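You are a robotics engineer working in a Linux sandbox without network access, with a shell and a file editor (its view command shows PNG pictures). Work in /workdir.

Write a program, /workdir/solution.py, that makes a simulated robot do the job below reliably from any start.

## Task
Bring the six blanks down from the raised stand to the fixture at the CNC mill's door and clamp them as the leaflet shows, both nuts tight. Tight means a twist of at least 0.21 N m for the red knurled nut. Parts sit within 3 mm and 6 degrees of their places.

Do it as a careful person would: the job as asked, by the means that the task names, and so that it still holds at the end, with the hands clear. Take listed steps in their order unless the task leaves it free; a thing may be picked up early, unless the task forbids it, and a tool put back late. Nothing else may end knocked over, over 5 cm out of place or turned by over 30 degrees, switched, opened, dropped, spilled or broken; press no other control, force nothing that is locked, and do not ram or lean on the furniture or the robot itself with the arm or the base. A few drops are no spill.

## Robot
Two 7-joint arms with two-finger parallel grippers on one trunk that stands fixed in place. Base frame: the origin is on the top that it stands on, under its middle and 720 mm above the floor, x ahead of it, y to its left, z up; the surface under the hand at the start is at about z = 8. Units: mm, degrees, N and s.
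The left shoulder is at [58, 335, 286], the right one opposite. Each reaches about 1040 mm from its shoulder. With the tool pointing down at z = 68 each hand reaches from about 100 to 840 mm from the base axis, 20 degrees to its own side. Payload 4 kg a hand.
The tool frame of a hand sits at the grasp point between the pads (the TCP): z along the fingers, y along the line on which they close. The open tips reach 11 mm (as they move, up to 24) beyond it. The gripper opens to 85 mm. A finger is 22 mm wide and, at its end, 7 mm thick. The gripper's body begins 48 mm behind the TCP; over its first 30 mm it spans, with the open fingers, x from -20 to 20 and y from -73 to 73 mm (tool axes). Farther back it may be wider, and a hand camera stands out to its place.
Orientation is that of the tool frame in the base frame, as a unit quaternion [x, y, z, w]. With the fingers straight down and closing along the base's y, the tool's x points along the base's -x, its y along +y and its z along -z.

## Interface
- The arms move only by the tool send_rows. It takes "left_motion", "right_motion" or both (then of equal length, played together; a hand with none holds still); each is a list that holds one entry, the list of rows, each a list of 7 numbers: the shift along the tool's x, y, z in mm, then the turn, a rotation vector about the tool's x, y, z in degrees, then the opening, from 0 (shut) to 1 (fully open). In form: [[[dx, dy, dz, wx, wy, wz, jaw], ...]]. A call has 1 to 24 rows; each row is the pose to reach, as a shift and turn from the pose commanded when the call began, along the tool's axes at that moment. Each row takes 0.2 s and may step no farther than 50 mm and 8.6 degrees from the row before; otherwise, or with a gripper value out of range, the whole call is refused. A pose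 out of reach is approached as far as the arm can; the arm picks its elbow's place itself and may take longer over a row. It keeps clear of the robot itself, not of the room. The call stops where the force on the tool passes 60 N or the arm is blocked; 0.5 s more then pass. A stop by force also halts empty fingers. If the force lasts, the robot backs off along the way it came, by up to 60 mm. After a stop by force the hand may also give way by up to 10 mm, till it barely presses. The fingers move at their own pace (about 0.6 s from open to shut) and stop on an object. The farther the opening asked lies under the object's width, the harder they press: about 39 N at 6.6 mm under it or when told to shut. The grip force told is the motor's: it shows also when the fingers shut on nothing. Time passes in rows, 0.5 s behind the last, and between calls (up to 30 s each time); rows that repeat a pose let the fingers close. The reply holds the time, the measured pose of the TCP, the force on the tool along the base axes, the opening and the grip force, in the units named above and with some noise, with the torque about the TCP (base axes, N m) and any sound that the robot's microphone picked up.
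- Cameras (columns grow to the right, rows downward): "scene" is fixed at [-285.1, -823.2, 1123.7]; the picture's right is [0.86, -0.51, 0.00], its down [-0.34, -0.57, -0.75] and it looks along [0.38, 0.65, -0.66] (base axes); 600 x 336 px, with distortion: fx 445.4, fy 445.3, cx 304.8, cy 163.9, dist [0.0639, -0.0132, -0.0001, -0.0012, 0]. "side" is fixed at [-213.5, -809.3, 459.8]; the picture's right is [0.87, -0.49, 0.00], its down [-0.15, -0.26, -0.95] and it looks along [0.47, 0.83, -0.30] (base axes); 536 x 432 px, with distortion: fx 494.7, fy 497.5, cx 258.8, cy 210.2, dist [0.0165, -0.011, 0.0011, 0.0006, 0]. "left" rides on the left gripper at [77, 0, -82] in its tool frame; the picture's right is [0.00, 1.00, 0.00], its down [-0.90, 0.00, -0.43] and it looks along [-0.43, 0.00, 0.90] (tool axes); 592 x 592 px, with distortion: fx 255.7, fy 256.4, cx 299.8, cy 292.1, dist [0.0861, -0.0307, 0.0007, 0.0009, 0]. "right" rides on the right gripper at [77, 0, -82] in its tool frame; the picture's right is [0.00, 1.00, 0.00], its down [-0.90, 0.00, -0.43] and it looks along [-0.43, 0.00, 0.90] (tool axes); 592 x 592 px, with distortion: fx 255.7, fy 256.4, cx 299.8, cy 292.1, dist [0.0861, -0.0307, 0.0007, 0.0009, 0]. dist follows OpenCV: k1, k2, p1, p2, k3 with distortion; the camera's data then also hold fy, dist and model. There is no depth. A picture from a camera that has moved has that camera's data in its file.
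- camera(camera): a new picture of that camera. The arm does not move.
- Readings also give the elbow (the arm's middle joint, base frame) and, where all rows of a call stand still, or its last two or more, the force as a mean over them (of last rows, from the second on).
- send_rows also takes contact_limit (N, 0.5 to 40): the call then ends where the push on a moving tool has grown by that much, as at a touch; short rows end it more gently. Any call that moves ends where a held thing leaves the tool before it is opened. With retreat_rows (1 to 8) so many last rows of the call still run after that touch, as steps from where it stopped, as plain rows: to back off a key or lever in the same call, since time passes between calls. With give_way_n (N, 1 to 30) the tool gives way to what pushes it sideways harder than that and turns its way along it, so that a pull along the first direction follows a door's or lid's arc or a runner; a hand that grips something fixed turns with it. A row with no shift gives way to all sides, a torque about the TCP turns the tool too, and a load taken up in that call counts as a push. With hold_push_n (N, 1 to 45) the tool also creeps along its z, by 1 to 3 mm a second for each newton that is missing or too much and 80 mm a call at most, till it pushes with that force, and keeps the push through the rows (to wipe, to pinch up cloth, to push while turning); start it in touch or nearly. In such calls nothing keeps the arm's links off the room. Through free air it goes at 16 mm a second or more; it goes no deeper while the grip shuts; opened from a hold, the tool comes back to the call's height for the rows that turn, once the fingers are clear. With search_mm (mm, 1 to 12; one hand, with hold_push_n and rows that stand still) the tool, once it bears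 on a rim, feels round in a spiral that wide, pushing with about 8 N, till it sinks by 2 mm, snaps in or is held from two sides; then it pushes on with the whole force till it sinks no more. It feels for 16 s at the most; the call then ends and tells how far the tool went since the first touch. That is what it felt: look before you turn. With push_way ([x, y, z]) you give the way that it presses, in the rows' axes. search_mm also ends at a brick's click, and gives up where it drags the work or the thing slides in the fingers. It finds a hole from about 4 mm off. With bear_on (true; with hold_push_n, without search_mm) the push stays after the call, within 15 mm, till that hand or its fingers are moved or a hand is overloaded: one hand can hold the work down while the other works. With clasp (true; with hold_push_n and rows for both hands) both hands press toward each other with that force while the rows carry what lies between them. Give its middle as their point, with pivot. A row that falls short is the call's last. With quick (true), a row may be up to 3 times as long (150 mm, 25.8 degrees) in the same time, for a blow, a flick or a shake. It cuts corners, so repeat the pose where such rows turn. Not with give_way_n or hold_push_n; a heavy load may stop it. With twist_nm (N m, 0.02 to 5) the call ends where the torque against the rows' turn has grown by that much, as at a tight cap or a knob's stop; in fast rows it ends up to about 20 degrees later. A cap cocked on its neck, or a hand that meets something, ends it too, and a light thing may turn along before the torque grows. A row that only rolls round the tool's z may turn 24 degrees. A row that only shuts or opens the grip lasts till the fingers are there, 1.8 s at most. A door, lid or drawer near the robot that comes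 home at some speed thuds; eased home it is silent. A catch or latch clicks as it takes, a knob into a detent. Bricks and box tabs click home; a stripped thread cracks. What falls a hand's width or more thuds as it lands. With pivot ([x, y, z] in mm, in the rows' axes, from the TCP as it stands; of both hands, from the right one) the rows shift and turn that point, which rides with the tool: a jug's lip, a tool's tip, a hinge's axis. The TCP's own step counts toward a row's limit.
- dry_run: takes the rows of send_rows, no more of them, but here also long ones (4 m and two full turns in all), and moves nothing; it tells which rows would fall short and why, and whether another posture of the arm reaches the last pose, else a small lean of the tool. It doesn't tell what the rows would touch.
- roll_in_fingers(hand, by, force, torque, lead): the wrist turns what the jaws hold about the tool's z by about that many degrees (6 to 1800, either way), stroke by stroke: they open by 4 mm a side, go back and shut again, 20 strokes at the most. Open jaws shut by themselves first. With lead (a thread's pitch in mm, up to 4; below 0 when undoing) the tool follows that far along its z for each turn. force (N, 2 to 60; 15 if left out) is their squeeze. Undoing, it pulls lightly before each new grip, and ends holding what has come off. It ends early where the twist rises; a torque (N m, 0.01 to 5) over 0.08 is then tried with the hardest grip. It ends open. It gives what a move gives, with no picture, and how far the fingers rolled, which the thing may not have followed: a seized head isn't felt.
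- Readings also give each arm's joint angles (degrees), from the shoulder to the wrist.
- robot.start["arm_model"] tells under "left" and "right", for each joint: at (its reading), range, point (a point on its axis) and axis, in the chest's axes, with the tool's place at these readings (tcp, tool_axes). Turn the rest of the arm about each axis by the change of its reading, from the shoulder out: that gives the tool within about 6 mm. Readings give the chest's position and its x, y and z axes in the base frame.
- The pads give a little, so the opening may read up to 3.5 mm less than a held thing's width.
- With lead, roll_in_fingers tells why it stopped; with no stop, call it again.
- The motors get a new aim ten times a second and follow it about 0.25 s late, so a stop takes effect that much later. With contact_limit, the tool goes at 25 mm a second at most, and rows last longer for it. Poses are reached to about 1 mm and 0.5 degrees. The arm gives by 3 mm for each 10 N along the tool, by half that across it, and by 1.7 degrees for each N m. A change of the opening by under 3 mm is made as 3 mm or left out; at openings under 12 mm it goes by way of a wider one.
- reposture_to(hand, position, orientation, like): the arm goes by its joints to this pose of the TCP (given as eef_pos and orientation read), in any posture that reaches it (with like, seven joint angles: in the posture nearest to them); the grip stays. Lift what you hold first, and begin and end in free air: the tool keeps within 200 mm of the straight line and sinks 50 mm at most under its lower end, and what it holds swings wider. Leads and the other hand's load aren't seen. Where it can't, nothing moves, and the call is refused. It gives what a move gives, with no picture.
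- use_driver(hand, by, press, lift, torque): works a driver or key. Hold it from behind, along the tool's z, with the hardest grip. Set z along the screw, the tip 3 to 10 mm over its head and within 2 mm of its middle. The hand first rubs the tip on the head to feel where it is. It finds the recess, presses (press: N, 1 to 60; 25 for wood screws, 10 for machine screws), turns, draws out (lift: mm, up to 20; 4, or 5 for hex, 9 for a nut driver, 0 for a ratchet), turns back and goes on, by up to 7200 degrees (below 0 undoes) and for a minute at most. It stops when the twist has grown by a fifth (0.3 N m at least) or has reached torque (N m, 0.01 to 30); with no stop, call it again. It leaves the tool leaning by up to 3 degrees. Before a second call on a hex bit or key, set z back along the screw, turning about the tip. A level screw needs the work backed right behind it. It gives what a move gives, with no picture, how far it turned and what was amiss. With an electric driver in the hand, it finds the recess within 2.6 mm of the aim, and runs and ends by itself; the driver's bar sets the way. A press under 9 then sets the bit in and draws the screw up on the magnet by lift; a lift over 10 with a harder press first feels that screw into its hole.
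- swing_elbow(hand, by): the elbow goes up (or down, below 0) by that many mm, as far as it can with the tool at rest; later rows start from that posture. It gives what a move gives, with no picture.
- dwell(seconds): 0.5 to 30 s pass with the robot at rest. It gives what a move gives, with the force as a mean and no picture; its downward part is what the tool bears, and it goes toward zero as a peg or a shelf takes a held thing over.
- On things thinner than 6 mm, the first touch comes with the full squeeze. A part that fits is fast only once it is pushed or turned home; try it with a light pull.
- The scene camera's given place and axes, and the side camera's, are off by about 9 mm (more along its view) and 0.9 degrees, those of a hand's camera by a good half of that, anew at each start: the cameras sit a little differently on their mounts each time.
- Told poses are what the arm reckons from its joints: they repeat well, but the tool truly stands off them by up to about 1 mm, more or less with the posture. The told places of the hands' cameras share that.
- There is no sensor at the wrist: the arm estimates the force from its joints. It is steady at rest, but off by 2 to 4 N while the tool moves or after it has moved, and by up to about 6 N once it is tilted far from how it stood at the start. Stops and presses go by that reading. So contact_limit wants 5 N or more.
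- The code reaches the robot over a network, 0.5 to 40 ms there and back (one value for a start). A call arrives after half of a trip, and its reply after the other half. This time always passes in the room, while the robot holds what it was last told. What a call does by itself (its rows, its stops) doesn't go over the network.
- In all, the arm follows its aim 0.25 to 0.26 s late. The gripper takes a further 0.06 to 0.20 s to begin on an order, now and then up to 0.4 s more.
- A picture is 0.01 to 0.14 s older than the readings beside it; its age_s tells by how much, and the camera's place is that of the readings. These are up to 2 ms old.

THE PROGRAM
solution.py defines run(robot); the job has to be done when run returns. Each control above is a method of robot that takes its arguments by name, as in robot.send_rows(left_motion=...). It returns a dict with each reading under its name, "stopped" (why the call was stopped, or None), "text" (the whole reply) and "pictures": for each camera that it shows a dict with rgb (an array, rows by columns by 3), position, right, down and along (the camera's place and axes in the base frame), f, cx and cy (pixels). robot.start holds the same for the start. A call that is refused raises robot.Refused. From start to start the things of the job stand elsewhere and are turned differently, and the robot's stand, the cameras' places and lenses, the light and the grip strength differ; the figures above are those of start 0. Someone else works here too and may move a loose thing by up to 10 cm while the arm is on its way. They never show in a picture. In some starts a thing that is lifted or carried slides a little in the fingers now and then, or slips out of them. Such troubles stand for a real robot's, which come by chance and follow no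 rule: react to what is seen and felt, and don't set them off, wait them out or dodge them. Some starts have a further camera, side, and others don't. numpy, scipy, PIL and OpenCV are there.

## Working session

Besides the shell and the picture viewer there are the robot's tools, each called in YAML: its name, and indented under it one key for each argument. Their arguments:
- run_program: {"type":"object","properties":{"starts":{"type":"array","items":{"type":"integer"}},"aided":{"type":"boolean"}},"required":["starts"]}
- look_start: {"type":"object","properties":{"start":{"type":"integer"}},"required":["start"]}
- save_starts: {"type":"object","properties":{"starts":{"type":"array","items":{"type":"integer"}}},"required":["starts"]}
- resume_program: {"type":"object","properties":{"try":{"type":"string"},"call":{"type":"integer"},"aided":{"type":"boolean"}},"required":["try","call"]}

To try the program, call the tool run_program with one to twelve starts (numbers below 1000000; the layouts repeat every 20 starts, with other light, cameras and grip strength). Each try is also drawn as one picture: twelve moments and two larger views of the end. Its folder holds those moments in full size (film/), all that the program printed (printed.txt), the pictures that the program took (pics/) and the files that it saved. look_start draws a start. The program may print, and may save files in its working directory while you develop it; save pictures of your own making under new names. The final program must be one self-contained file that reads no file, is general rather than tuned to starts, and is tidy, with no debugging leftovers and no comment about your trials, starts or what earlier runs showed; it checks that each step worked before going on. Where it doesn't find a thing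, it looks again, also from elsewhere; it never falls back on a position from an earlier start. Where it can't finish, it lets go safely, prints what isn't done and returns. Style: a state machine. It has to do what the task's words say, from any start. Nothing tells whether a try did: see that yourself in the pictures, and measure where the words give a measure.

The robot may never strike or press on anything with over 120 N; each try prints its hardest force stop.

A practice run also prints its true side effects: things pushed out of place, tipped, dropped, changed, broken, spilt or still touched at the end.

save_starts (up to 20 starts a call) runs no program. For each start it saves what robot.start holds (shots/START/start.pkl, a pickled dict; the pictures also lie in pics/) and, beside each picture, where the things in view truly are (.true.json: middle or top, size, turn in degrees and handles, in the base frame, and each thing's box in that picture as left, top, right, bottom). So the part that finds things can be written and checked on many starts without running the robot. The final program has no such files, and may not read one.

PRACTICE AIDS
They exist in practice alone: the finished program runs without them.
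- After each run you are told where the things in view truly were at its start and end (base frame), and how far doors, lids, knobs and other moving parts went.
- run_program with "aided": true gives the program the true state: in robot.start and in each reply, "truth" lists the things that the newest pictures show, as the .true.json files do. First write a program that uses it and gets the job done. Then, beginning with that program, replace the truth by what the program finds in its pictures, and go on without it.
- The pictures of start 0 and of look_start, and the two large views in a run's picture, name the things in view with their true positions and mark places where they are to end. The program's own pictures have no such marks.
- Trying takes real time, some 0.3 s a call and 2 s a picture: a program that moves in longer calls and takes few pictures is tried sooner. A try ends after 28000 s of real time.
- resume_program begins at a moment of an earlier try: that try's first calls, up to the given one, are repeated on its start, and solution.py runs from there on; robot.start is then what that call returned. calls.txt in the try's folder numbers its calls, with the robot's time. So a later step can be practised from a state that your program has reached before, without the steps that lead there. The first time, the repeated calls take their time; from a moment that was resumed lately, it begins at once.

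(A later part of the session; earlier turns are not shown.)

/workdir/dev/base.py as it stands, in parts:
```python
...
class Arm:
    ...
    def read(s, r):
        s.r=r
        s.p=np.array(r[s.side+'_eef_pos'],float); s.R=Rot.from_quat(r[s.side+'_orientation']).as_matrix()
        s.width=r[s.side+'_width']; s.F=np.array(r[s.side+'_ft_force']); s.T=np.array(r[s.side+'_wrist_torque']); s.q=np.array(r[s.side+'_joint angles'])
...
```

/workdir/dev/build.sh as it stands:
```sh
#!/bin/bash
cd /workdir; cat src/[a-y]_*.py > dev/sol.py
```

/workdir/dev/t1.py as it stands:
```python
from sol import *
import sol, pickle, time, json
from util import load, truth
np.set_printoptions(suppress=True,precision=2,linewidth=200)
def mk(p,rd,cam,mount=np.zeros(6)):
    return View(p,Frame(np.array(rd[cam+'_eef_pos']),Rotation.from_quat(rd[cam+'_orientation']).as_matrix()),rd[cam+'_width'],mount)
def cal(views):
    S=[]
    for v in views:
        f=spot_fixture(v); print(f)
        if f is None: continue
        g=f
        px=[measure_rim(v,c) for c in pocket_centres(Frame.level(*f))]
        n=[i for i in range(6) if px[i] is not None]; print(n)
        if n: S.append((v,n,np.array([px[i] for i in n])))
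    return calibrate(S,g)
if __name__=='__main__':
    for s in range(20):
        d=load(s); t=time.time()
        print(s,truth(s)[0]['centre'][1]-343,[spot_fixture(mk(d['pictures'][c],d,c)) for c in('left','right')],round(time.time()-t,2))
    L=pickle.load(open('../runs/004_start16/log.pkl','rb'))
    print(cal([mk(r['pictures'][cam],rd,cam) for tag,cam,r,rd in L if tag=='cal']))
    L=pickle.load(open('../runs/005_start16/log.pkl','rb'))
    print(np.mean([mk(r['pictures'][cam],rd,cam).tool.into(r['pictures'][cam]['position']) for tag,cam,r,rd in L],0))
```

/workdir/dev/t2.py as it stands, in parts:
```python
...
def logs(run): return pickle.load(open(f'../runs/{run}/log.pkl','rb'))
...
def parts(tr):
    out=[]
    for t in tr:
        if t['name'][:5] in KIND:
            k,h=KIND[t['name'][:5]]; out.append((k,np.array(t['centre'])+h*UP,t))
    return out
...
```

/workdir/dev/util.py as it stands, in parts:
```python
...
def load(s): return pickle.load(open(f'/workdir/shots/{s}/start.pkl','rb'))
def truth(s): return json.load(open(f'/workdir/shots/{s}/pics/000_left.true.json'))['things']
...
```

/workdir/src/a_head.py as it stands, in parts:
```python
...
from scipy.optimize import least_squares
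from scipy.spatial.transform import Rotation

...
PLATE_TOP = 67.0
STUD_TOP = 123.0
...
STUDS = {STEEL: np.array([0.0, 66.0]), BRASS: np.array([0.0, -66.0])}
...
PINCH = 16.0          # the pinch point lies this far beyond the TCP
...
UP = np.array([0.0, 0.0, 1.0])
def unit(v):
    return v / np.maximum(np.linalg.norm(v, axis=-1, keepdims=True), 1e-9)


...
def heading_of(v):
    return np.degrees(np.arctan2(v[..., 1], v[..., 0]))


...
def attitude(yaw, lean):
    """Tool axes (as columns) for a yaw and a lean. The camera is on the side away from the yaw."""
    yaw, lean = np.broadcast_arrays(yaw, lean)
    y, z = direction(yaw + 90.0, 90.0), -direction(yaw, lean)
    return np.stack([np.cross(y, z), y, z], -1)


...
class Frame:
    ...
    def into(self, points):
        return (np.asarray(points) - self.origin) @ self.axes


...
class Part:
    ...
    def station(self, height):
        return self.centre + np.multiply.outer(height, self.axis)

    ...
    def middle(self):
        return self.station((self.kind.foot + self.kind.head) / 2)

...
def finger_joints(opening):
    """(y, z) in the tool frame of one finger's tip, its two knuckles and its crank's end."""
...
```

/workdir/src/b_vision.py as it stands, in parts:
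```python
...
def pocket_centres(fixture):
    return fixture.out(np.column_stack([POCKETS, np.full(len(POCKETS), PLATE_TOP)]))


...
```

```bash
cd /workdir; cat > src/c_space.py <<'E'


# ---------------------------------------------------------------------------------------------
# Room for the arms
# ---------------------------------------------------------------------------------------------

# Boxes (low corner, high corner) in the fixture's frame, which the mill and its slide share.
SURFACES = [((-2000, -2000, -50), (2000, 2000, 0)),           # bench
            ((-93, -138, 0), (182, 138, 8)),                  # base of the slide
            ((-85, -97, 0), (192, -77, 42)),                  # its runners
            ((-85, 77, 0), (192, 97, 42)),
            ((-67, -133.5, 0), (67, 133.5, PLATE_TOP))]       # fixture plate
MILL = [((199, -302, 0), (700, 515, 505)),                    # housing
        ((187, -195, 0), (250, 515, 32)),                     # door rail
        ((185, 145, 0), (250, 515, 435)),                     # open door
        ((148, 155, 190), (250, 180, 400)),                   # its handle
        ((188, -302, 110), (250, -170, 480)),                 # keypad
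        ((164, -268, 154), (250, -204, 218)),                 # emergency stop
        ((170, -500, 0), (500, -302, 80)),                    # room for the leaflet beside the mill
        ((130, -900, 0), (500, -500, 80)),
        ((195, -900, 0), (500, -302, 330))]
# Rods (end, end, radius) in the base frame: the robot's camera mast.
MAST = [((0, 0, 0), (0, 0, 52), 48), ((0, 0, 0), (0, 0, 110), 25),
        ((-105, 0, 108), (57, 0, 108), 32), ((-10, 0, 110), (-150, 0, 800), 20)]
STAND_TOP = 100.0
TALLEST_PART = 46.0
UPPER_ARM, FOREARM, HAND = 421.0, 315.0, 309.6


class Cell:
    """The things that stand fast round the fixture."""

    def __init__(self, fixture, shoulders):
        self.fixture = fixture
        self.surfaces = list(SURFACES)
        self.rods = MAST + [(*fixture.out([(*stud, 0), (*stud, STUD_TOP)]), 4) for stud in STUDS.values()]
        for x, y, z in shoulders:
            self.rods += [((x, y, 0), (x, y, z), 48), ((x, y, z - 55), (x, y, z + 55), 60)]

    def ground(self, points):
        """Height of the surface under each point."""
        flat = self.fixture.into(points)[..., :2]
        return np.max([high[2] * ((flat > low[:2]) & (flat < high[:2])).all(-1)
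                       for low, high in self.surfaces], axis=0)

    def spots(self, eye, middle, reach):
        """A fine grid of the places near `middle` on which a part would be in sight of the eye."""
        x, y = np.mgrid[-reach:reach:2.0, -reach:reach:2.0].reshape(2, -1)
        spots = np.column_stack([x + middle[0], y + middle[1], 0 * x])
        spots = spots[(spots[:, 0] > -60) & (self.fixture.into(spots)[:, 0] < 260)]
        spots[:, 2] = self.ground(spots)
        for level in (PLATE_TOP, STAND_TOP):
            tops = spots + 20 * UP
            passing = tops + (eye - tops) * ((level - tops[:, 2]) / (eye[2] - tops[:, 2]))[:, None]
            spots = spots[(tops[:, 2] > level) | (self.ground(passing) < level)]
        return spots

    def solids(self, rods, cushion=0.0):
        """Everything a hand could meet. A cushion raises the surfaces, for parts not yet seen."""
        raised = np.array(self.surfaces, float) + [(0, 0, 0), (0, 0, cushion)]
        return Solids(self.fixture, np.concatenate([raised, MILL]), self.rods + rods)


class Solids:
    def __init__(self, frame, boxes, rods):
        self.frame, self.boxes = frame, boxes
        first, last, self.radii = (np.array(column, float) for column in zip(*rods))
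        self.middles, self.axes = (first + last) / 2, unit(last - first)
        self.halves = np.linalg.norm(last - first, axis=1) / 2

    def gap(self, points):
        """Each point's distance from the nearest solid; below zero inside one."""
        flat = points.reshape(-1, 3)
        along = flat @ self.axes.T - (self.middles * self.axes).sum(1)
        across = np.sqrt(np.maximum(cdist(flat, self.middles, "sqeuclidean") - along ** 2, 0))
        gap = self.outside(np.abs(along) - self.halves, across - self.radii).min(1)
        local = self.frame.into(flat)
        for low, high in self.boxes:
            gap = np.minimum(gap, self.outside(*np.maximum(low - local, local - high).T))
        return gap.reshape(points.shape[:-1])

    @staticmethod
    def outside(*excesses):
        return np.sqrt(sum(np.maximum(e, 0) ** 2 for e in excesses)) + np.minimum(np.max(excesses, 0), 0)


def rods_of(parts):
    return [(*part.station(np.array(ends)), r) for part in parts for r, *ends in part.kind.drums]


def hand_spheres(opening, load=None):
    """Spheres (x, y, z, radius) in the tool frame that wrap the hand and what it carries."""
    tip, inner, outer, crank = finger_joints(opening)
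    quarter = [(x, *(tip + (3.5, -z)), 4.2) for x in (2.5, 7.5) for z in (3.8, 12, 22)]
    quarter += [(4, *(tip + (10, -31)), 11), (11, *inner, 11), (6, *outer, 13), (6, *crank, 15)]
    spheres = [(a * x, b * y, z, r) for x, y, z, r in quarter for a in (-1, 1) for b in (-1, 1)]
    spheres += [(0, -16, -72, 26), (0, 16, -72, 26), (-42, 0, -103, 29), (83, 0, -94, 28),
                (55, 0, -120, 24), (62, -30, -152, 25), (62, 30, -152, 25)]
    spheres += [(0, 0, z, 47) for z in (-120, -155, -190, -225)] + [(0, 0, -265, 58), (0, 0, -HAND, 66)]
    if load:
        spheres += [(*load.station(h), r) for r, *ends in load.kind.drums for h in ends if h > load.kind.foot]
    return np.array(spheres, float)


def posture(shoulder, poses):
    """Elbow and wrist of an arm that keeps its elbow up, and the degrees left to its joints' limits."""
    axes = attitude(poses[..., 3], poses[..., 4])
    wrist = poses[..., :3] - (PINCH + HAND) * axes[..., 2]
    span = np.linalg.norm(wrist - shoulder, axis=-1, keepdims=True)
    out = (wrist - shoulder) / span
    side = unit(np.cross(UP, out))
    along = np.clip((span ** 2 + UPPER_ARM ** 2 - FOREARM ** 2) / (2 * span), 0, UPPER_ARM)
    elbow = shoulder + along * out + np.sqrt(UPPER_ARM ** 2 - along ** 2) * np.cross(out, side)
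    forearm = unit(wrist - elbow)
    hinge = unit(np.cross(forearm, axes[..., 2]))
    bend, twist, pitch, roll = (
        np.degrees(np.arccos(np.clip((a * b).sum(-1), -1, 1)))
        for a, b in ((unit(elbow - shoulder), forearm), (side, hinge), (forearm, axes[..., 2]),
                     (-hinge, axes[..., 1])))
    swing = np.abs(heading_of(out))
    play = [bend - 22, 3 * (142 - bend), 100 - twist, pitch - 14, 112 - pitch, 167 - roll, 140 - swing]
    return elbow, wrist, np.min(play, axis=0)


def in_steps(waypoints, shift, turn):
    """The poses after the first waypoint, in steps of at most that shift and that turn."""
    steps = []
    for a, b in itertools.pairwise(np.asarray(waypoints, float)):
        count = max(np.linalg.norm((b - a)[:3]) / shift, np.linalg.norm((b - a)[3:]) / turn, 1e-9)
        steps.append(np.linspace(a, b, int(np.ceil(count)) + 1)[1:])
    return np.concatenate(steps)


def raised(poses, by):
    return poses + np.multiply.outer(by, (0, 0, 1, 0, 0))


class Reach:
    """What one arm can do among given solids."""

    def __init__(self, shoulder, solids, opening, load=None):
        self.shoulder, self.solids = shoulder, solids
        self.spheres = hand_spheres(opening, load)

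    def clearance(self, poses):
        elbow, wrist, _ = posture(self.shoulder, poses)
        hand = np.einsum("nij,sj->nsi", attitude(poses[:, 3], poses[:, 4]), self.spheres[:, :3] - PINCH * UP)
        links = [a + share * (elbow - a) for a, shares in ((wrist, (0.2, 0.4, 0.6, 0.8, 1)),
                                                           (self.shoulder, (0.45, 0.65, 0.85)))
                 for share in shares]
        centres = np.concatenate([poses[:, None, :3] + hand, np.stack(links, 1)], 1)
        return (self.solids.gap(centres) - np.append(self.spheres[:, 3], [62] * len(links))).min(1)

    def strain(self, poses, lifts=(0,)):
        """How awkward each pose is, with the straight way up from it: infinite if it won't do."""
        column = np.stack([raised(poses, lift) for lift in lifts])
        play = posture(self.shoulder, column)[2].min(0)
        strain = np.where(play > 0, np.exp(-np.abs(play) / 8), np.inf)
        for level in column:
            able = np.isfinite(strain)
            if able.any():
                gap = self.clearance(level[able])
                strain[able] += np.where(gap > 0, np.exp(-np.abs(gap) / 8) * 2 / len(lifts), np.inf)
        return strain

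    def route(self, start, goal):
        """Waypoints that keep clear from start to goal, or None: a roadmap checked as it is needed."""
        ends = np.array([start, goal])
        dice = np.random.default_rng(0)
        between = start + dice.uniform(-0.3, 1.3, (250, 1)).clip(0, 1) * (goal - start)
        between = raised(between, dice.uniform(0, 160, 250)) + dice.normal(0, (50, 50, 0, 25, 12), (250, 5))
        over = [(*end[:2], max(end[2], z), *end[3:]) for end in ends for z in (140, 205, 260)]
        nodes = unwound(self.shoulder, np.concatenate([ends, over, between]))
        end_gaps, end_play = self.clearance(ends), posture(self.shoulder, ends)[2]

        def passable(poses):
            away = cdist(poses * POSE_SCALE, ends * POSE_SCALE)
            wanted_gap = np.minimum((end_gaps - 1 + 0.12 * away).min(1), 14)
            wanted_play = np.minimum((end_play - 1 + 0.02 * away).min(1), 0)
            return (self.clearance(poses) > wanted_gap) & (posture(self.shoulder, poses)[2] > wanted_play)

        nodes = nodes[passable(nodes)]
        lengths = cdist(nodes * POSE_SCALE, nodes * POSE_SCALE) + 20
        for _ in range(600):
            before = dijkstra(lengths, indices=1, return_predecessors=True)[1]
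            path = [0]
            while path[-1] != 1 and before[path[-1]] >= 0:
                path.append(before[path[-1]])
            if path[-1] != 1:
                break
            blocked = [(a, b) for a, b in itertools.pairwise(path)
                       if not passable(in_steps(nodes[[a, b]], 15, 6)).all()]
            if not blocked:
                return nodes[path[1:]]
            for a, b in blocked:
                lengths[a, b] = lengths[b, a] = np.inf
        return None


POSE_SCALE = np.array([1, 1, 1, 3, 4])


def unwound(shoulder, poses):
    """The same poses with yaws counted from the wrist's stop, so that no way between two crosses it."""
    poses = np.array(poses, float)
    stop = heading_of(posture(shoulder, poses)[1] - shoulder)
    poses[..., 3] = stop + (poses[..., 3] - stop) % 360
    return poses
E
python3 - <<'E'
s=open('/workdir/src/a_head.py').read()
s=s.replace("from scipy.spatial.transform","from scipy.sparse.csgraph import dijkstra\nfrom scipy.spatial.distance import cdist\nfrom scipy.spatial.transform")
open('/workdir/src/a_head.py','w').write(s)
E
bash dev/build.sh; cat > dev/t6.py <<'E'
from t2 import *
SH={'left':np.array([60,330,286.]),'right':np.array([60,-330,286.])}
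def alltruth(s):
    o={}
    for c in ('left','right','scene','side'):
        try:
            for t in json.load(open(f'/workdir/shots/{s}/pics/000_{c}.true.json'))['things']: o[t['name'],tuple(t['centre'])]=t
        except FileNotFoundError: pass
    return list(o.values())
def world(s):
    Fy=truth(s)[0]['centre'][1]-343
    c=Cell(Frame.level(213,Fy,0,0),SH.values()); c.surfaces.append(((-43,168,0),(97,378,100)))
    return c,[Part(k,p,UP) for k,p,t in parts(alltruth(s))]
def table(R,pt,lifts,leans=range(-30,41,10)):
    for l in leans:
        P=np.array([[*pt,y,l] for y in range(-180,180,10)],float)
        s=R.strain(P,lifts); print(f'{l:4d}',''.join('.' if np.isinf(x) else str(min(9,int(x*4))) for x in s))
if __name__=='__main__':
    c,P=world(16); print(len(P))
    for p in [(220,390,190,55,25),(204,693,185,100,25),(204,693,122,100,25),(195,383,88,75,25),(220,480,200,110,20)]:
        print(p,posture(SH['left'],np.array(p,float))[2])
    for s in (16,0):
        c,P=world(s)
        R=Reach(SH['left'],c.solids(rods_of(P)),38)
        for q in pocket_centres(c.fixture):
            t=time.time(); print('pocket',q); table(R,q+22*UP,(0,45,90),(10,20,25,30,35)); 
        R=Reach(SH['left'],c.solids(rods_of(P)),46)
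        for p in P[:6]:
            print('pick',p.centre); table(R,p.centre,(0,30,60),(20,25,30))
        R=Reach(SH['right'],c.solids(rods_of(P)),38)
        for q in STUDS.values():
            print('stud'); table(R,c.fixture.out([*q,128]),(0,),range(-30,41,10))
    t=time.time(); R=Reach(SH['left'],c.solids(rods_of(P),46),38)
    print(R.route(*unwound(SH['left'],[[204,593,182,100,25],[195,285,179,35,25]])),time.time()-t)
    for s in range(20):
        c,P=world(s); d=load(s)
        for side,goal in (('right',(280,-240,300,-60,0)),('left',(240,c.fixture.origin[1]+270,320,0,0))):
            t=time.time(); R=Reach(SH[side],c.solids([],46),85); st=np.array([*(d[side+'_eef_pos']-16*UP),0,0])
            print(s,side,st,R.clearance(st[None]),posture(SH[side],st)[2].round(),np.round(R.route(*unwound(SH[side],[st,goal]))).tolist(),round(time.time()-t,2))
E
cd dev; python3 t6.py
```

```text
10
(220, 390, 190, 55, 25) 1.6204276736239365
(204, 693, 185, 100, 25) 7.534556275541632
(204, 693, 122, 100, 25) 5.924162714449551
(195, 383, 88, 75, 25) -0.008127181248795523
(220, 480, 200, 110, 20) 24.31580294500816
pocket [195.  384.8  67. ]
  10 ....................................
  20 ....................................
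  25 ..........................5.........
  30 ....................................
  35 ....................................
pocket [249. 416.  67.]
  10 .............532123....54...........
  20 ............4228.........4..........
  25 ............33...........6..........
  30 ...........44............76.........
  35 ...........57.............6.........
pocket [195.  447.2  67. ]
  10 .........................5..........
  20 ..........................4323......
  25 ..............5............4323.....
  30 ..............5.............433.....
  35 ..............................4.....
pocket [195.  252.8  67. ]
  10 ....................................
  20 ..........35........................
  25 .........34...........6.............
  30 ........4.............6.............
  35 ....................................
pocket [249. 284.  67.]
  10 ............534....4234.............
  20 ...........445.......9323...........
  25 ...........45..........434..........
  30 ..........55............447.........
  35 ..........6..............86.........
pocket [195.  315.2  67. ]
  10 ....................................
  20 ....................................
  25 ....................................
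  30 ....................................
  35 ....................................
pick [204. 693. 122.]
  20 111223..432111111111123....422111111
  25 11123....4221111.....33....532111111
  30 111234...4211.5.......7.....32211111
pick [204. 557. 122.]
  20 3..........42112...234.....321111111
  25 4...........31.............432111112
  30 ............31.............532221112
pick [276. 625. 122.]
  20 11235..4322...............3211111111
  25 1124....32................4221111111
  30 112......24...............4321111111
pick [204. 625. 122.]
  20 11223....32111111111224....421111111
  25 1124......3212.......4.....432111111
  30 113........31...............32211111
pick [276. 693. 122.]
  20 1112344432114.............4211111111
  25 11235...422...............5321111111
  30 11225...42.................321111111
pick [276. 557. 122.]
  20 224.....3354.............53211111111
  25 2........46...............3221111111
  30 5.........8...............4321111112
stud
 -30 ...........................211114...
 -20 ...........................41113....
 -10 ....................................
   0 ....................................
  10 ....................................
  20 ......31111113......................
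  30 .......41111114.....................
  40 .......7.4211.......................
stud
 -30 .....................31224432111....
 -20 123..................6112..211111111
 -10 111112222222.........5113..311111111
   0 111111111111236....421124..421111111
  10 1111111111111111221111124...21111222
  20 ..7111111111111111123...............
  30 ...21224432111......................
  40 ...2124...211.......................
pocket [195.  284.8  67. ]
  10 ....................................
  20 ....................................
  25 ..........5...........6.............
  30 ....................................
  35 ....................................
pocket [249. 316.  67.]
  10 .............534....434.............
  20 ...........4345..........5..........
  25 ...........446...........5..........
  30 ..........555............65.........
  35 ..........66.............66.........
pocket [195.  347.2  67. ]
  10 ....................................
  20 ....................................
  25 ....................................
  30 ....................................
  35 ....................................
pocket [195.  152.8  67. ]
  10 ....3211113..........4..............
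  20 ...4211123............4.............
  25 ...3111234............3.............
  30 ...222234.............4.............
  35 ...333334..............4............
pocket [249. 184.  67.]
  10 ............6....21111235...........
  20 ...........6.........7223...........
  25 .......................33...........
  30 ..........6.............3...........
  35 .........................8..........
pocket [195.  215.2  67. ]
  10 ....................................
  20 ..........5.........................
  25 ....................................
  30 ......................5.............
  35 ......................7.............
pick [204. 593. 122.]
  20 123.......421111111123.....421111111
  25 12.........31112.....4.....432111111
  30 14..........2.5............532211111
pick [204. 457. 122.]
  20 .............423...5......322123....
  25 .............3............432213....
  30 .............2.............432225...
pick [276. 525. 122.]
  20 4........32..............42211111112
  25 .........................53211111113
  30 ..........5...............322211112.
pick [204. 525. 122.]
  20 ............421111223.....532111112.
  25 ............42.............43211112.
  30 ............5..............43222112.
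pick [276. 593. 122.]
  20 1224...432114.............3211111111
  25 123.....422...............4221111111
  30 13.......4................4321111111
pick [276. 457. 122.]
  20 ..........64............7321111125..
  25 ..........7..............42211112...
  30 ..........8..............93221112...
stud
 -30 .......................223.211112...
 -20 3......................12..211111111
 -10 1235...................23..411111111
   0 111111111111137......6323..521111111
  10 5311111111111111355435.........32245
  20 ....311111111111113.................
  30 ....62233211112.....................
  40 ....644...211.......................
stud
 -30 ....434.543......2111123...42111....
 -20 1111111111113213211111112.4211111111
 -10 1111111111111111111111113..211111111
   0 1111111111111111111111125..321111111
  10 111111111111111111111112...421111111
  20 111111222211111111111123...521111111
  30 111123...42111........43...53......1
  40 11111.....311.......................
[[203.49 354.41 217.62  52.87  27.08]
 [195.   285.   179.    35.    25.  ]] 0.04792904853820801
0 right [372.   52.7 408.2   0.    0. ] [-6.8] 9.0 [[343.0, -41.0, 414.0, 340.0, -2.0], [280.0, -240.0, 300.0, 300.0, 0.0]] 0.04
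0 left [334.9 487.3 363.9   0.    0. ] [6.1] 17.0 [[240.0, 520.0, 320.0, 360.0, 0.0]] 0.01
1 right [372.5  58.8 408.9   0.    0. ] [-6.1] 8.0 [[343.0, -38.0, 414.0, 340.0, -2.0], [280.0, -240.0, 300.0, 300.0, 0.0]] 0.03
1 left [ 63.  678.9 409.6   0.    0. ] [71.78] 17.0 [[240.0, 620.0, 320.0, 360.0, 0.0]] 0.01
2 right [375.   30.1 279.1   0.    0. ] [-15.43] 34.0 [[280.0, -240.0, 300.0, 300.0, 0.0]] 0.01
2 left [ 61.9 676.8 408.8   0.    0. ] [71.86] 17.0 [[240.0, 620.0, 320.0, 360.0, 0.0]] 0.01
3 right [375.8  22.9 328.5   0.    0. ] [-11.43] 26.0 [[280.0, -240.0, 300.0, 300.0, 0.0]] 0.01
3 left [ 62.  677.8 383.    0.    0. ] [71.87] 21.0 [[240.0, 620.0, 320.0, 360.0, 0.0]] 0.01
4 right [375.   32.1 408.1   0.    0. ] [-6.9] 10.0 [[336.0, -4.0, 416.0, 352.0, -0.0], [280.0, -240.0, 300.0, 300.0, 0.0]] 0.04
4 left [363.7 403.7 408.9   0.    0. ] [-5.25] 1.0 [[276.0, 461.0, 375.0, 351.0, -3.0], [240.0, 520.0, 320.0, 360.0, 0.0]] 0.03
5 right [368.7  73.  408.6   0.    0. ] [-6.36] 7.0 [[341.0, -30.0, 414.0, 340.0, -2.0], [280.0, -240.0, 300.0, 300.0, 0.0]] 0.03
5 left [168.1 662.9 406.1   0.    0. ] [71.75] 17.0 [[240.0, 570.0, 320.0, 360.0, 0.0]] 0.01
6 right [375.1  31.4 278.7   0.    0. ] [-16.24] 34.0 [[280.0, -240.0, 300.0, 300.0, 0.0]] 0.01
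6 left [ 66.3 680.3 408.6   0.    0. ] [71.73] 17.0 [[240.0, 620.0, 320.0, 360.0, 0.0]] 0.01
7 right [373.   47.4 408.7   0.    0. ] [-6.3] 9.0 [[343.0, -44.0, 414.0, 340.0, -2.0], [280.0, -240.0, 300.0, 300.0, 0.0]] 0.03
7 left [344.2 421.1 408.8   0.    0. ] [5.43] 5.0 [[240.0, 570.0, 320.0, 360.0, 0.0]] 0.01
8 right [374.6  31.6 304.6   0.    0. ] [-15.92] 30.0 [[280.0, -240.0, 300.0, 300.0, 0.0]] 0.01
8 left [343.8 420.4 349.1   0.    0. ] [-2.8] 5.0 [[240.0, 620.0, 320.0, 360.0, 0.0]] 0.01
9 right [373.3  50.5 409.1   0.    0. ] [-5.9] 9.0 [[343.0, -43.0, 414.0, 340.0, -2.0], [280.0, -240.0, 300.0, 300.0, 0.0]] 0.03
9 left [ 65.6 680.2 351.7   0.    0. ] [71.74] 27.0 [[240.0, 620.0, 320.0, 360.0, 0.0]] 0.01
10 right [375.4  26.4 330.9   0.    0. ] [-13.5] 25.0 [[280.0, -240.0, 300.0, 300.0, 0.0]] 0.01
10 left [ 62.1 676.7 408.5   0.    0. ] [71.87] 17.0 [[240.0, 620.0, 320.0, 360.0, 0.0]] 0.01
11 right [373.4  48.3 409.3   0.    0. ] [-5.7] 9.0 [[334.0, 10.0, 417.0, 352.0, -0.0], [280.0, -240.0, 300.0, 300.0, 0.0]] 0.04
11 left [313.5 444.1 408.8   0.    0. ] [31.93] 11.0 [[240.0, 520.0, 320.0, 360.0, 0.0]] 0.01
12 right [374.4  37.7 408.5   0.    0. ] [-6.5] 10.0 [[335.0, 1.0, 417.0, 352.0, -0.0], [280.0, -240.0, 300.0, 300.0, 0.0]] 0.04
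12 left [295.2 456.2 408.4   0.    0. ] [49.08] 15.0 [[240.0, 520.0, 320.0, 360.0, 0.0]] 0.01
13 right [368.6  72.9 408.5   0.    0. ] [-6.46] 7.0 [[341.0, -30.0, 414.0, 340.0, -2.0], [280.0, -240.0, 300.0, 300.0, 0.0]] 0.03
13 left [ 65.  680.  354.4   0.    0. ] [71.75] 27.0 [[240.0, 620.0, 320.0, 360.0, 0.0]] 0.01
14 right [373.7  41.7 409.2   0.    0. ] [-4.96] 10.0 [[280.0, -240.0, 300.0, 300.0, 0.0]] 0.01
14 left [ 67.3 680.  408.5   0.    0. ] [71.74] 17.0 [[240.0, 620.0, 320.0, 360.0, 0.0]] 0.01
15 right [373.6  40.3 408.8   0.    0. ] [-4.93] 10.0 [[280.0, -240.0, 300.0, 300.0, 0.0]] 0.01
15 left [ 64.1 680.  366.7   0.    0. ] [71.78] 24.0 [[240.0, 620.0, 320.0, 360.0, 0.0]] 0.01
16 right [376.2  11.9 299.5   0.    0. ] [-3.2] 32.0 [[280.0, -240.0, 300.0, 300.0, 0.0]] 0.01
16 left [343.9 420.6 370.4   0.    0. ] [-2.9] 5.0 [[240.0, 620.0, 320.0, 360.0, 0.0]] 0.01
17 right [376.4   1.  278.9   0.    0. ] [2.6] 33.0 [[280.0, -240.0, 300.0, 300.0, 0.0]] 0.01
17 left [163.8 659.5 400.7   0.    0. ] [71.93] 18.0 [[240.0, 620.0, 320.0, 360.0, 0.0]] 0.01
18 right [376.4  16.  346.3   0.    0. ] [-6.57] 23.0 [[280.0, -240.0, 300.0, 300.0, 0.0]] 0.01
18 left [ 66.3 680.2 409.1   0.    0. ] [71.73] 17.0 [[240.0, 620.0, 320.0, 360.0, 0.0]] 0.01
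19 right [376.1  12.7 408.8   0.    0. ] [-6.2] 11.0 [[345.0, -64.0, 414.0, 340.0, -2.0], [280.0, -240.0, 300.0, 300.0, 0.0]] 0.03
19 left [317.5 440.9 408.8   0.    0. ] [28.24] 10.0 [[240.0, 570.0, 320.0, 360.0, 0.0]] 0.01
```

```bash
cd /workdir; grep -v -e TRUTH -e TEXT runs/004_start16/printed.txt | sed -E 's/ F=.* q=/ q=/' | cut -c1-170 | sed -n '25,200p'; cat > dev/t7.py <<'E'
from t6 import *
c,P=world(16)
R=Reach(SH['left'],c.solids(rods_of(P)),38)
for q in ([195,315.2],[195,347.2],[195,285]):
  for l in (20,25,30,35):
    for y in (-70,-60,-50,-40,-30,20,30,40,50,60,70,80):
        out=[]
        for z in (89,179):
            p=np.array([[*q,z,y,l]],float)
            elbow,wrist,play=posture(R.shoulder,p)
            hand=p[0,:3]+(R.spheres[:,:3]-16*UP)@attitude(y,l).T
            g=R.solids.gap(hand)-R.spheres[:,3]
            out.append(f'play {play[0]:5.1f} span {np.linalg.norm(wrist-R.shoulder):4.0f} clr {R.clearance(p)[0]:5.1f} {R.spheres[g.argmin()].round()}')
        if l in (25,30) and y>0: print(q,l,y,*out)
E
cd dev; python3 t7.py
```

```text
left t=42.0 n=2 p=[197.3 388.9 110.5] err=[ 1.2 -0.3 -0.1] ea=[0. 0. 0.] q=[-56.2  19.6 -10.4 139.3 -12.4  44.1 161.2] stop=None
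left t=43.8 n=6 p=[196.8 388.1 193.1] err=[ 0.49 -0.12  0.22] ea=[ 0.1  -0.15  0.13] q=[-57.2   5.5 -10.3 131.9 -11.8  65.3 158.7] stop=None
left t=45.5 n=6 p=[203.1 562.2 195.7] err=[-0.02  0.21 -0.18] ea=[ 0.11 -0.26  0.03] q=[-70.1  19.6   2.3 111.3 -12.9  71.9 159. ] stop=None
left t=47.1 n=5 p=[203.4 561.6 133.8] err=[ 0.28 -0.39 -0.58] ea=[ 0.11 -0.3  -0.13] q=[-70.5  26.2   1.7 115.9 -14.1  60.8 161.7] stop=None
left t=48.4 n=2 p=[203.3 561.5 134. ] err=[ 0.18 -0.49 -0.38] ea=[ 0.27 -0.28 -0.13] q=[-70.4  26.2   1.8 116.  -14.1  60.8 161.7] stop=None
left t=49.8 n=4 p=[203.4 561.2 193.5] err=[ 0.28 -0.79  0.62] ea=[ 0.27 -0.28 -0.13] q=[-70.3  19.7   1.9 111.6 -12.8  71.3 158.9] stop=None
psi 105 [249.  414.5]
left t=51.5 n=6 p=[248.6 419.1 193.2] err=[ 0.91 -0.3   0.32] ea=[ 0.07 -0.25 -0.04] q=[-59.    7.   -4.6 130.  -21.4  61.1 142.8] stop=None
left t=53.1 n=5 p=[248.  419.1 120.5] err=[ 0.31 -0.3  -0.38] ea=[ 0.07 -0.25 -0.04] q=[-59.2  18.3  -5.4 136.6 -25.7  44.2 150.5] stop=None
left t=54.9 n=8 p=[247.8 419.7 109.9] err=[ 0.11  0.3  11.02] ea=[ 0.21 -0.04  0.08] q=[-59.3  20.2  -5.7 137.3 -26.5  41.6 151.6] stop=stopped in row 6 (left hand): the 
left t=56.3 n=2 p=[250.1 419.  110. ] err=[ 2.3 -0.7  0.1] ea=[ 0.02 -0.01 -0.09] q=[-58.9  20.3  -5.9 137.2 -26.7  41.4 151.3] stop=None
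left t=58.0 n=6 p=[248.3 418.6 193.4] err=[ 0.61 -0.8   0.52] ea=[-0.19 -0.19  0.02] q=[-58.8   7.1  -4.4 130.  -21.5  61.3 142.8] stop=None
left t=60.2 n=8 p=[275.8 629.5 195.5] err=[ 0.68 -0.49 -0.38] ea=[-0.34  0.12  0.02] q=[-65.7  30.    0.3  93.8 -14.2  78.1 151.6] stop=None
left t=61.8 n=5 p=[276.3 629.4 133.8] err=[ 1.18 -0.59 -0.58] ea=[-0.34  0.12  0.02] q=[-66.1  35.3  -0.3  98.  -14.6  68.8 153.8] stop=None
left t=62.9 n=2 p=[275.8 629.3 134.1] err=[ 0.68 -0.69 -0.28] ea=[-0.27  0.02 -0.03] q=[-66.1  35.1  -0.3  98.2 -14.6  68.6 153.8] stop=None
left t=64.2 n=4 p=[275.5 629.6 193.2] err=[ 0.38 -0.39  0.32] ea=[-0.08  0.04 -0.04] q=[-66.2  30.   -0.5  94.2 -13.8  77.3 151.4] stop=None
psi 105 [195.         445.67691454]
left t=66.2 n=7 p=[194.8 450.  193.1] err=[ 1.11 -0.58  0.22] ea=[-0.15  0.09  0.13] q=[-68.6   7.2  -0.7 129.8 -16.3  64.5 152.6] stop=None
left t=67.7 n=5 p=[193.5 449.6 121.2] err=[-0.19 -0.98  0.32] ea=[-0.15  0.09  0.13] q=[-69.1  18.2  -1.  136.4 -19.7  47.7 159. ] stop=None
left t=69.9 n=8 p=[194.  450.6 101.1] err=[0.31 0.02 2.22] ea=[-0.2  -0.02  0.06] q=[-69.6  22.   -1.6 137.5 -21.1  43.  161.3] stop=None
left t=71.5 n=2 p=[194.1 450.5 101.1] err=[ 0.41 -0.08  2.22] ea=[-0.15  0.09  0.13] q=[-69.5  22.   -1.6 137.6 -21.   42.9 161. ] stop=None
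left t=73.2 n=6 p=[194.2 450.  192.9] err=[ 0.51 -0.58  0.02] ea=[-0.08  0.18  0.11] q=[-68.5   7.1  -0.5 129.9 -16.2  64.4 152.7] stop=None
left t=75.2 n=7 p=[203.7 629.8 195.6] err=[ 0.58 -0.19 -0.28] ea=[-0.17 -0.03  0.06] q=[-72.9  27.    2.4  99.  -11.7  77.4 160.1] stop=None
left t=76.7 n=5 p=[203.8 629.3 134.3] err=[ 0.68 -0.69 -0.08] ea=[-0.26 -0.1   0.16] q=[-73.2  32.6   1.8 103.4 -12.4  67.7 162. ] stop=None
left t=78.1 n=2 p=[203.7 629.2 134.5] err=[ 0.58 -0.79  0.12] ea=[-0.26 -0.1   0.16] q=[-73.3  32.5   1.8 103.4 -12.4  67.6 162. ] stop=None
left t=79.4 n=4 p=[203.6 630.  193.3] err=[0.48 0.01 0.42] ea=[-0.17 -0.03  0.06] q=[-73.3  27.2   1.7  99.2 -11.5  76.9 159.8] stop=None
psi 30 [195.         252.32308546]
left t=82.3 n=12 p=[199.9 254.7 193.4] err=[ 0.51 -0.16  0.52] ea=[-0.26  0.04 -0.03] q=[-29.8   7.7 -34.4 130.9 -11.2  63.9 151.6] stop=None
left t=83.9 n=5 p=[199.6 254.5 121.7] err=[ 0.21 -0.36  0.82] ea=[-0.26  0.04 -0.03] q=[-24.7  20.6 -32.8 137.7  -6.3  44.9 146.9] stop=None
left t=86.1 n=8 p=[198.8 254.3 105.6] err=[-0.59 -0.56  6.72] ea=[0.09 0.13 0.  ] q=[-22.8  23.8 -31.7 138.9  -4.7  40.6 145.2] stop=stopped in row 8 (left hand): the for
left t=87.5 n=2 p=[199.5 254.3 105.7] err=[0.7 0.  0.1] ea=[-0.4  -0.22  0.1 ] q=[-23.4  23.8 -31.9 138.9  -4.9  40.5 145.9] stop=None
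left t=89.2 n=6 p=[200.1 255.  193.4] err=[0.71 0.14 0.52] ea=[-0.31 -0.09  0.11] q=[-30.8   7.7 -35.4 131.  -11.1  63.8 151.5] stop=None
left t=92.5 n=14 p=[276.3 698.6 194.6] err=[ 1.18  0.61 -1.28] ea=[-0.34 -0.06 -0.02] q=[-69.4  37.5  -0.8  80.  -12.4  84.6 152.3] stop=None
left t=94.1 n=5 p=[276.1 697.7 132.6] err=[ 0.98 -0.29 -1.78] ea=[-0.32 -0.08 -0.1 ] q=[-69.7  42.   -1.3  84.4 -12.4  75.9 154. ] stop=None
left t=95.4 n=2 p=[276.1 697.9 132.8] err=[ 0.98 -0.09 -1.58] ea=[-0.24 -0.15 -0.08] q=[-69.8  41.9  -1.3  84.5 -12.4  75.8 154.1] stop=None
left t=96.8 n=4 p=[275.9 698.2 192. ] err=[ 0.78  0.21 -0.88] ea=[-0.24 -0.15 -0.08] q=[-69.9  37.6  -1.7  80.4 -12.   83.9 152.1] stop=None
psi 65 [249.  283.5]
left t=99.9 n=13 p=[251.2 288.5 193. ] err=[0.06 0.4  0.12] ea=[-0.34 -0.31 -0.1 ] q=[-39.9   7.3 -23.9 130.7 -18.6  60.7 142.7] stop=None
left t=101.5 n=5 p=[251.8 288.4 121. ] err=[0.66 0.3  0.12] ea=[-0.41 -0.35  0.02] q=[-37.2  19.5 -23.6 137.2 -18.   42.1 144. ] stop=None
left t=103.6 n=8 p=[250.9 288.   99.8] err=[-0.24 -0.1   0.92] ea=[-0.37 -0.06 -0.15] q=[-36.3  23.9 -23.3 138.6 -17.7  36.5 144.4] stop=None
left t=104.8 n=2 p=[252.1 288.2  98.7] err=[ 0.96  0.1  -0.18] ea=[-0.37 -0.06 -0.15] q=[-36.1  24.2 -23.3 138.5 -17.6  36.3 144.4] stop=None
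left t=106.5 n=6 p=[252.  288.4 193.4] err=[0.86 0.3  0.52] ea=[-0.31 -0.15 -0.13] q=[-40.    7.5 -24.3 130.4 -18.4  60.8 142.2] stop=None
left t=109.0 n=9 p=[275.5 562.8 194.5] err=[ 0.38  0.81 -1.38] ea=[-0.39 -0.2  -0.24] q=[-64.4  23.5  -2.9 105.6 -15.1  71.9 149.2] stop=None
left t=110.6 n=5 p=[275.9 562.  133. ] err=[ 0.78  0.01 -1.38] ea=[-0.41 -0.22 -0.32] q=[-64.6  29.6  -3.3 110.  -15.9  61.6 151.9] stop=None
left t=111.9 n=2 p=[276.1 562.  133.1] err=[ 0.98  0.01 -1.28] ea=[-0.42 -0.11  0.16] q=[-64.6  29.5  -3.2 110.2 -16.   61.5 151.6] stop=None
left t=113.3 n=4 p=[275.3 562.2 191.7] err=[ 0.18  0.21 -1.18] ea=[-0.42 -0.11  0.16] q=[-64.8  23.6  -3.3 106.  -15.1  71.2 148.9] stop=None
psi 35 [195.         314.67691454]
left t=116.0 n=11 p=[199.7 317.7 193.1] err=[0.55 0.11 0.22] ea=[-0.15 -0.21  0.1 ] q=[-40.2   7.  -27.5 131.1  -7.1  65.8 161.3] stop=None
left t=117.5 n=5 p=[200.4 317.3 120.8] err=[ 1.25 -0.29 -0.08] ea=[-0.11 -0.32  0.11] q=[-36.2  19.5 -26.4 137.8  -3.   47.1 156.8] stop=None
left t=120.0 n=8 p=[199.  318.1 100.5] err=[-0.15  0.51  1.62] ea=[-0.23  0.14  0.22] q=[-34.7  23.8 -25.2 139.1  -1.2  42.1 155.3] stop=stopped in row 8 (left hand): the
left t=121.2 n=2 p=[200.1 318.6 100.2] err=[ 1.1  0.5 -0.3] ea=[ 0.12 -0.1  -0.16] q=[-34.7  23.9 -25.2 139.   -1.1  42.1 155.2] stop=None
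left t=122.9 n=6 p=[199.5 316.8 192.4] err=[ 0.35 -0.79 -0.48] ea=[ 0.09 -0.16 -0.43] q=[-40.1   7.1 -28.4 131.   -6.8  65.7 160.6] stop=None
left t=125.8 n=11 p=[200.7 649.8 311.3] err=[ 0.7 -0.2 -0.7] ea=[-0.22 -0.26 -0.34] q=[-64.9   6.4   2.1  99.   -0.6  74.8 147.5] stop=None
[195, 315.2] 25 20 play  -6.5 span  284 clr  -8.5 [  4. -29.  -8.  11.] play  -3.4 span  326 clr  21.7 [   0.    0. -310.   66.]
[195, 315.2] 25 30 play  -4.2 span  278 clr  -5.5 [  4. -29.  -8.  11.] play   0.2 span  321 clr  25.9 [ 83.   0. -94.  28.]
[195, 315.2] 25 40 play  -2.1 span  270 clr  -0.8 [  4. -29.  -8.  11.] play   3.8 span  314 clr  29.8 [ 83.   0. -94.  28.]
[195, 315.2] 25 50 play  -0.2 span  260 clr   3.8 [  8. -22.  20.   4.] play   7.4 span  306 clr  34.2 [ 83.   0. -94.  28.]
[195, 315.2] 25 60 play  -5.8 span  249 clr   4.8 [  8. -22.  20.   4.] play  10.9 span  296 clr  32.6 [  6.  60. -72.  15.]
[195, 315.2] 25 70 play -12.8 span  236 clr   7.5 [  8. -22.  20.   4.] play  14.2 span  286 clr  21.1 [  6.  60. -72.  15.]
[195, 315.2] 25 80 play -20.6 span  222 clr  11.1 [  8. -22.  20.   4.] play   7.9 span  274 clr  10.4 [  6.  60. -72.  15.]
[195, 315.2] 30 20 play  -7.6 span  303 clr  -8.2 [  4. -29.  -8.  11.] play  -4.7 span  339 clr  -2.0 [   0.    0. -310.   66.]
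[195, 315.2] 30 30 play  -5.8 span  296 clr  -4.1 [  4. -29.  -8.  11.] play  -1.7 span  334 clr  10.0 [   0.    0. -310.   66.]
[195, 315.2] 30 40 play  -4.1 span  288 clr   1.0 [  4. -29.  -8.  11.] play   1.3 span  326 clr  26.3 [   0.    0. -310.   66.]
[195, 315.2] 30 50 play  -2.8 span  277 clr   3.8 [  8. -22.  20.   4.] play   4.2 span  316 clr  39.2 [ 83.   0. -94.  28.]
[195, 315.2] 30 60 play  -1.8 span  265 clr   4.8 [  8. -22.  20.   4.] play   7.1 span  306 clr  35.3 [  6.  45. -28.  13.]
[195, 315.2] 30 70 play  -5.1 span  250 clr   7.5 [  8. -22.  20.   4.] play   9.8 span  293 clr  25.9 [  6.  60. -72.  15.]
[195, 315.2] 30 80 play -13.8 span  235 clr  10.9 [ -8. -22.  20.   4.] play  11.1 span  280 clr  14.0 [  6.  60. -72.  15.]
[195, 347.2] 25 20 play  -9.8 span  289 clr   4.7 [ -6.  45. -28.  13.] play  -8.3 span  331 clr  20.2 [ 83.   0. -94.  28.]
[195, 347.2] 25 30 play  -7.3 span  286 clr   9.8 [ -6.  45. -28.  13.] play  -4.7 span  328 clr  22.2 [ 83.   0. -94.  28.]
[195, 347.2] 25 40 play  -5.0 span  280 clr  11.4 [ -8. -22.  20.   4.] play  -1.0 span  323 clr  25.0 [ 83.   0. -94.  28.]
[195, 347.2] 25 50 play  -2.8 span  273 clr  11.4 [ -8. -22.  20.   4.] play   2.6 span  317 clr  28.6 [ 83.   0. -94.  28.]
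[195, 347.2] 25 60 play  -0.8 span  264 clr  11.4 [ -8. -22.  20.   4.] play   6.1 span  309 clr  32.9 [ 83.   0. -94.  28.]
[195, 347.2] 25 70 play  -3.4 span  253 clr  11.4 [ -8. -22.  20.   4.] play   9.7 span  300 clr  35.3 [  6.  45. -28.  13.]
[195, 347.2] 25 80 play -10.1 span  241 clr  11.4 [ -8. -22.  20.   4.] play  13.3 span  290 clr  25.3 [  6.  60. -72.  15.]
[195, 347.2] 30 20 play -10.3 span  309 clr  -2.0 [   0.    0. -310.   66.] play  -9.0 span  345 clr  -2.0 [   0.    0. -310.   66.]
[195, 347.2] 30 30 play  -8.3 span  305 clr   6.5 [ -6.  45. -28.  13.] play  -5.8 span  341 clr  10.0 [   0.    0. -310.   66.]
[195, 347.2] 30 40 play  -6.4 span  299 clr   1.3 [   0.    0. -310.   66.] play  -2.7 span  336 clr  24.8 [   0.    0. -310.   66.]
[195, 347.2] 30 50 play  -4.7 span  291 clr   3.7 [   0.    0. -310.   66.] play   0.3 span  329 clr  26.6 [   0.    0. -310.   66.]
[195, 347.2] 30 60 play  -3.2 span  281 clr  10.9 [ -8. -22.  20.   4.] play   3.3 span  320 clr  38.6 [ 83.   0. -94.  28.]
[195, 347.2] 30 70 play  -2.0 span  269 clr  10.9 [ -8. -22.  20.   4.] play   6.1 span  310 clr  38.1 [  6.  45. -28.  13.]
[195, 347.2] 30 80 play  -2.2 span  256 clr  10.9 [ -8. -22.  20.   4.] play   8.9 span  298 clr  30.5 [  6.  60. -72.  15.]
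[195, 285] 25 20 play  -3.3 span  282 clr   6.8 [-11. -27. -22.  11.] play   1.4 span  324 clr  21.7 [   0.    0. -310.   66.]
[195, 285] 25 30 play  -1.2 span  273 clr   4.2 [ -4. -29.  -8.  11.] play   5.1 span  317 clr  31.8 [   0.    0. -310.   66.]
[195, 285] 25 40 play   0.8 span  263 clr   1.7 [ -4. -29.  -8.  11.] play   8.7 span  308 clr  41.6 [ 83.   0. -94.  28.]
[195, 285] 25 50 play  -4.6 span  251 clr  -0.6 [ 11. -27. -22.  11.] play  12.4 span  298 clr  35.7 [  6.  60. -72.  15.]
[195, 285] 25 60 play -11.9 span  238 clr  -2.6 [ 11. -27. -22.  11.] play  14.9 span  287 clr  24.5 [  6.  60. -72.  15.]
[195, 285] 25 70 play -20.1 span  223 clr  -3.7 [ 11. -27. -22.  11.] play   8.3 span  275 clr  14.3 [  6.  60. -72.  15.]
[195, 285] 25 80 play -28.9 span  208 clr  -3.6 [ 11. -27. -22.  11.] play   1.4 span  262 clr   6.1 [  6.  60. -72.  15.]
[195, 285] 30 20 play  -5.0 span  300 clr  -2.0 [   0.    0. -310.   66.] play  -0.6 span  337 clr  -2.0 [   0.    0. -310.   66.]
[195, 285] 30 30 play  -3.3 span  291 clr   3.5 [ 11. -27. -22.  11.] play   2.4 span  329 clr  10.0 [   0.    0. -310.   66.]
[195, 285] 30 40 play  -2.0 span  280 clr   0.7 [ 11. -27. -22.  11.] play   5.4 span  319 clr  26.3 [   0.    0. -310.   66.]
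[195, 285] 30 50 play  -1.0 span  266 clr  -1.6 [ 11. -27. -22.  11.] play   8.3 span  307 clr  39.8 [  6.  45. -28.  13.]
[195, 285] 30 60 play  -4.5 span  252 clr  -3.1 [ 11. -27. -22.  11.] play  11.1 span  294 clr  28.9 [  6.  60. -72.  15.]
[195, 285] 30 70 play -13.6 span  235 clr  -3.4 [ 11. -27. -22.  11.] play  11.3 span  280 clr  17.4 [  6.  60. -72.  15.]
[195, 285] 30 80 play -23.5 span  217 clr  -3.4 [  8. -22.   1.   4.] play   3.2 span  266 clr   7.3 [  6.  60. -72.  15.]
```

```bash
cd /workdir; cat > dev/t7.py <<'E'
from t6 import *
seen=set()
for run in ('004_start16','005_start16','006_start16','007_start16'):
  for tag,cam,r,rd in logs(run):
    R=Rotation.from_quat(rd[cam+'_orientation']).as_matrix(); w=rd[cam+'_eef_pos']-HAND*R[:,2]-SH[cam]
    o=unit(w); s=unit(np.cross(UP,o)); e=rd[cam+'_elbow']-SH[cam]
    k=(cam,round(heading_of(w)/4),round(np.linalg.norm(w)/30))
    if k in seen: continue
    seen.add(k)
    print(cam,tag,f'head {heading_of(w):.0f} span {np.linalg.norm(w):.0f} swing {np.degrees(np.arctan2(e@s,e@np.cross(o,s))):.1f} side {e@s:.0f}',rd[cam+'_joint angles'])
E
cd dev; python3 t7.py
```

```text
left cal head 58 span 500 swing -1.1 side -5 [-39.1, 4.0, 21.1, 96.3, -1.5, 80.1, -119.6]
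left cal head 64 span 460 swing -3.2 side -16 [-50.0, 11.9, 17.5, 104.5, -9.3, 78.4, -19.4]
left cal head 49 span 383 swing 1.1 side 6 [-43.3, 0.2, 6.0, 119.4, 0.3, 60.4, 39.0]
left cal head 64 span 355 swing -0.7 side -4 [-51.2, 5.4, 14.4, 125.0, -16.7, 65.4, 144.6]
left cal head 36 span 352 swing 2.0 side 11 [-40.3, 9.5, -4.9, 124.9, -8.0, 69.4, 164.7]
left pre head 76 span 546 swing -6.5 side -27 [-68.6, 34.8, 13.0, 85.4, -15.3, 85.1, 165.3]
left carry head 47 span 313 swing 1.8 side 10 [-54.0, 5.5, -7.0, 132.0, -11.9, 65.3, 159.1]
left over head 47 span 276 swing 3.4 side 18 [-53.4, 17.2, -7.1, 138.8, -13.2, 47.0, 162.1]
left pre head 72 span 425 swing 0.3 side 2 [-70.1, 19.6, 2.3, 111.3, -12.9, 71.9, 159.0]
left grip head 72 span 400 swing 0.3 side 2 [-70.4, 26.2, 1.8, 116.0, -14.1, 60.8, 161.7]
left carry head 54 span 324 swing 1.7 side 9 [-59.0, 7.0, -4.6, 130.0, -21.4, 61.1, 142.8]
left over head 55 span 288 swing 2.9 side 16 [-59.2, 18.3, -5.4, 136.6, -25.7, 44.2, 150.5]
left in head 54 span 284 swing 3.2 side 18 [-59.3, 20.2, -5.7, 137.3, -26.5, 41.6, 151.6]
left pre head 66 span 508 swing 1.1 side 5 [-65.7, 30.0, 0.3, 93.8, -14.2, 78.1, 151.6]
left carry head 68 span 326 swing 1.1 side 6 [-68.6, 7.2, -0.7, 129.8, -16.3, 64.5, 152.6]
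left over head 68 span 290 swing 1.5 side 8 [-69.1, 18.2, -1.0, 136.4, -19.7, 47.7, 159.0]
left in head 68 span 284 swing 1.7 side 10 [-69.6, 22.0, -1.6, 137.5, -21.1, 43.0, 161.3]
left pre head 74 span 485 swing 0.1 side 1 [-72.9, 27.0, 2.4, 99.0, -11.7, 77.4, 160.1]
left carry head -2 span 315 swing 6.2 side 34 [-29.8, 7.7, -34.4, 130.9, -11.2, 63.9, 151.6]
left over head -2 span 279 swing 13.0 side 71 [-24.7, 20.6, -32.8, 137.7, -6.3, 44.9, 146.9]
left pre head 69 span 567 swing 2.0 side 8 [-69.4, 37.5, -0.8, 80.0, -12.4, 84.6, 152.3]
left carry head 18 span 318 swing 4.5 side 25 [-39.9, 7.3, -23.9, 130.7, -18.6, 60.7, 142.7]
left over head 18 span 282 swing 9.3 side 51 [-37.2, 19.5, -23.6, 137.2, -18.0, 42.1, 144.0]
left placed head 14 span 315 swing 4.9 side 27 [-40.1, 7.1, -28.4, 131.0, -6.8, 65.7, 160.6]
right cal head 70 span 599 swing -5.2 side -19 [66.4, 28.6, -6.8, 71.6, 3.4, 79.9, 107.1]
right cal head 66 span 594 swing -1.4 side -5 [66.0, 33.5, 0.1, 73.1, -9.8, 69.4, 67.3]
right cal head 73 span 546 swing 5.1 side 21 [79.7, 33.0, 11.3, 85.5, -19.4, 38.9, 26.1]
right pre head 64 span 461 swing 2.2 side 11 [69.7, 24.6, 7.4, 104.1, -21.0, 35.0, 42.3]
right pre head 65 span 434 swing -0.7 side -4 [64.9, 33.5, 0.6, 109.2, -25.5, 20.9, 48.4]
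right over head 76 span 677 swing 7.3 side 18 [80.4, 54.8, 11.7, 46.6, -16.7, 60.4, 20.7]
right in head 76 span 665 swing 8.5 side 23 [81.0, 57.3, 12.4, 51.6, -19.1, 53.1, 23.1]
right pre head 50 span 437 swing 1.0 side 5 [53.5, 21.9, 5.2, 108.8, -25.6, 36.7, 60.2]
right pre head 50 span 410 swing -2.4 side -12 [47.9, 31.4, -2.3, 114.1, -32.0, 22.2, 68.9]
right grip head 50 span 400 swing -6.3 side -33 [43.6, 37.5, -8.3, 115.8, -34.3, 14.0, 73.1]
right over head 73 span 556 swing 4.6 side 19 [78.6, 36.7, 9.5, 83.0, -17.5, 42.7, 29.2]
right pre head 78 span 517 swing 7.1 side 32 [85.5, 41.1, 12.7, 92.2, -11.3, 48.0, 21.8]
right pre head 61 span 366 swing 5.4 side 29 [70.9, 26.8, 13.9, 122.7, -11.7, 31.9, 41.6]
right pre head 82 span 414 swing -13.0 side -66 [67.8, 35.8, -19.8, 112.7, 14.7, 14.7, 9.4]
right grip head 82 span 405 swing -11.1 side -57 [71.2, 42.0, -14.9, 114.5, 16.2, 6.2, 8.5]
right over head 71 span 716 swing -35.4 side -48 [65.0, 68.2, -33.6, 25.7, 15.0, 77.3, 52.8]
right s head 82 span 679 swing -6.2 side -15 [80.8, 57.7, -4.3, 45.5, 14.9, 59.7, -33.5]
right s head 82 span 675 swing -3.3 side -8 [81.9, 57.5, -1.0, 47.2, 12.2, 57.5, -32.7]
```

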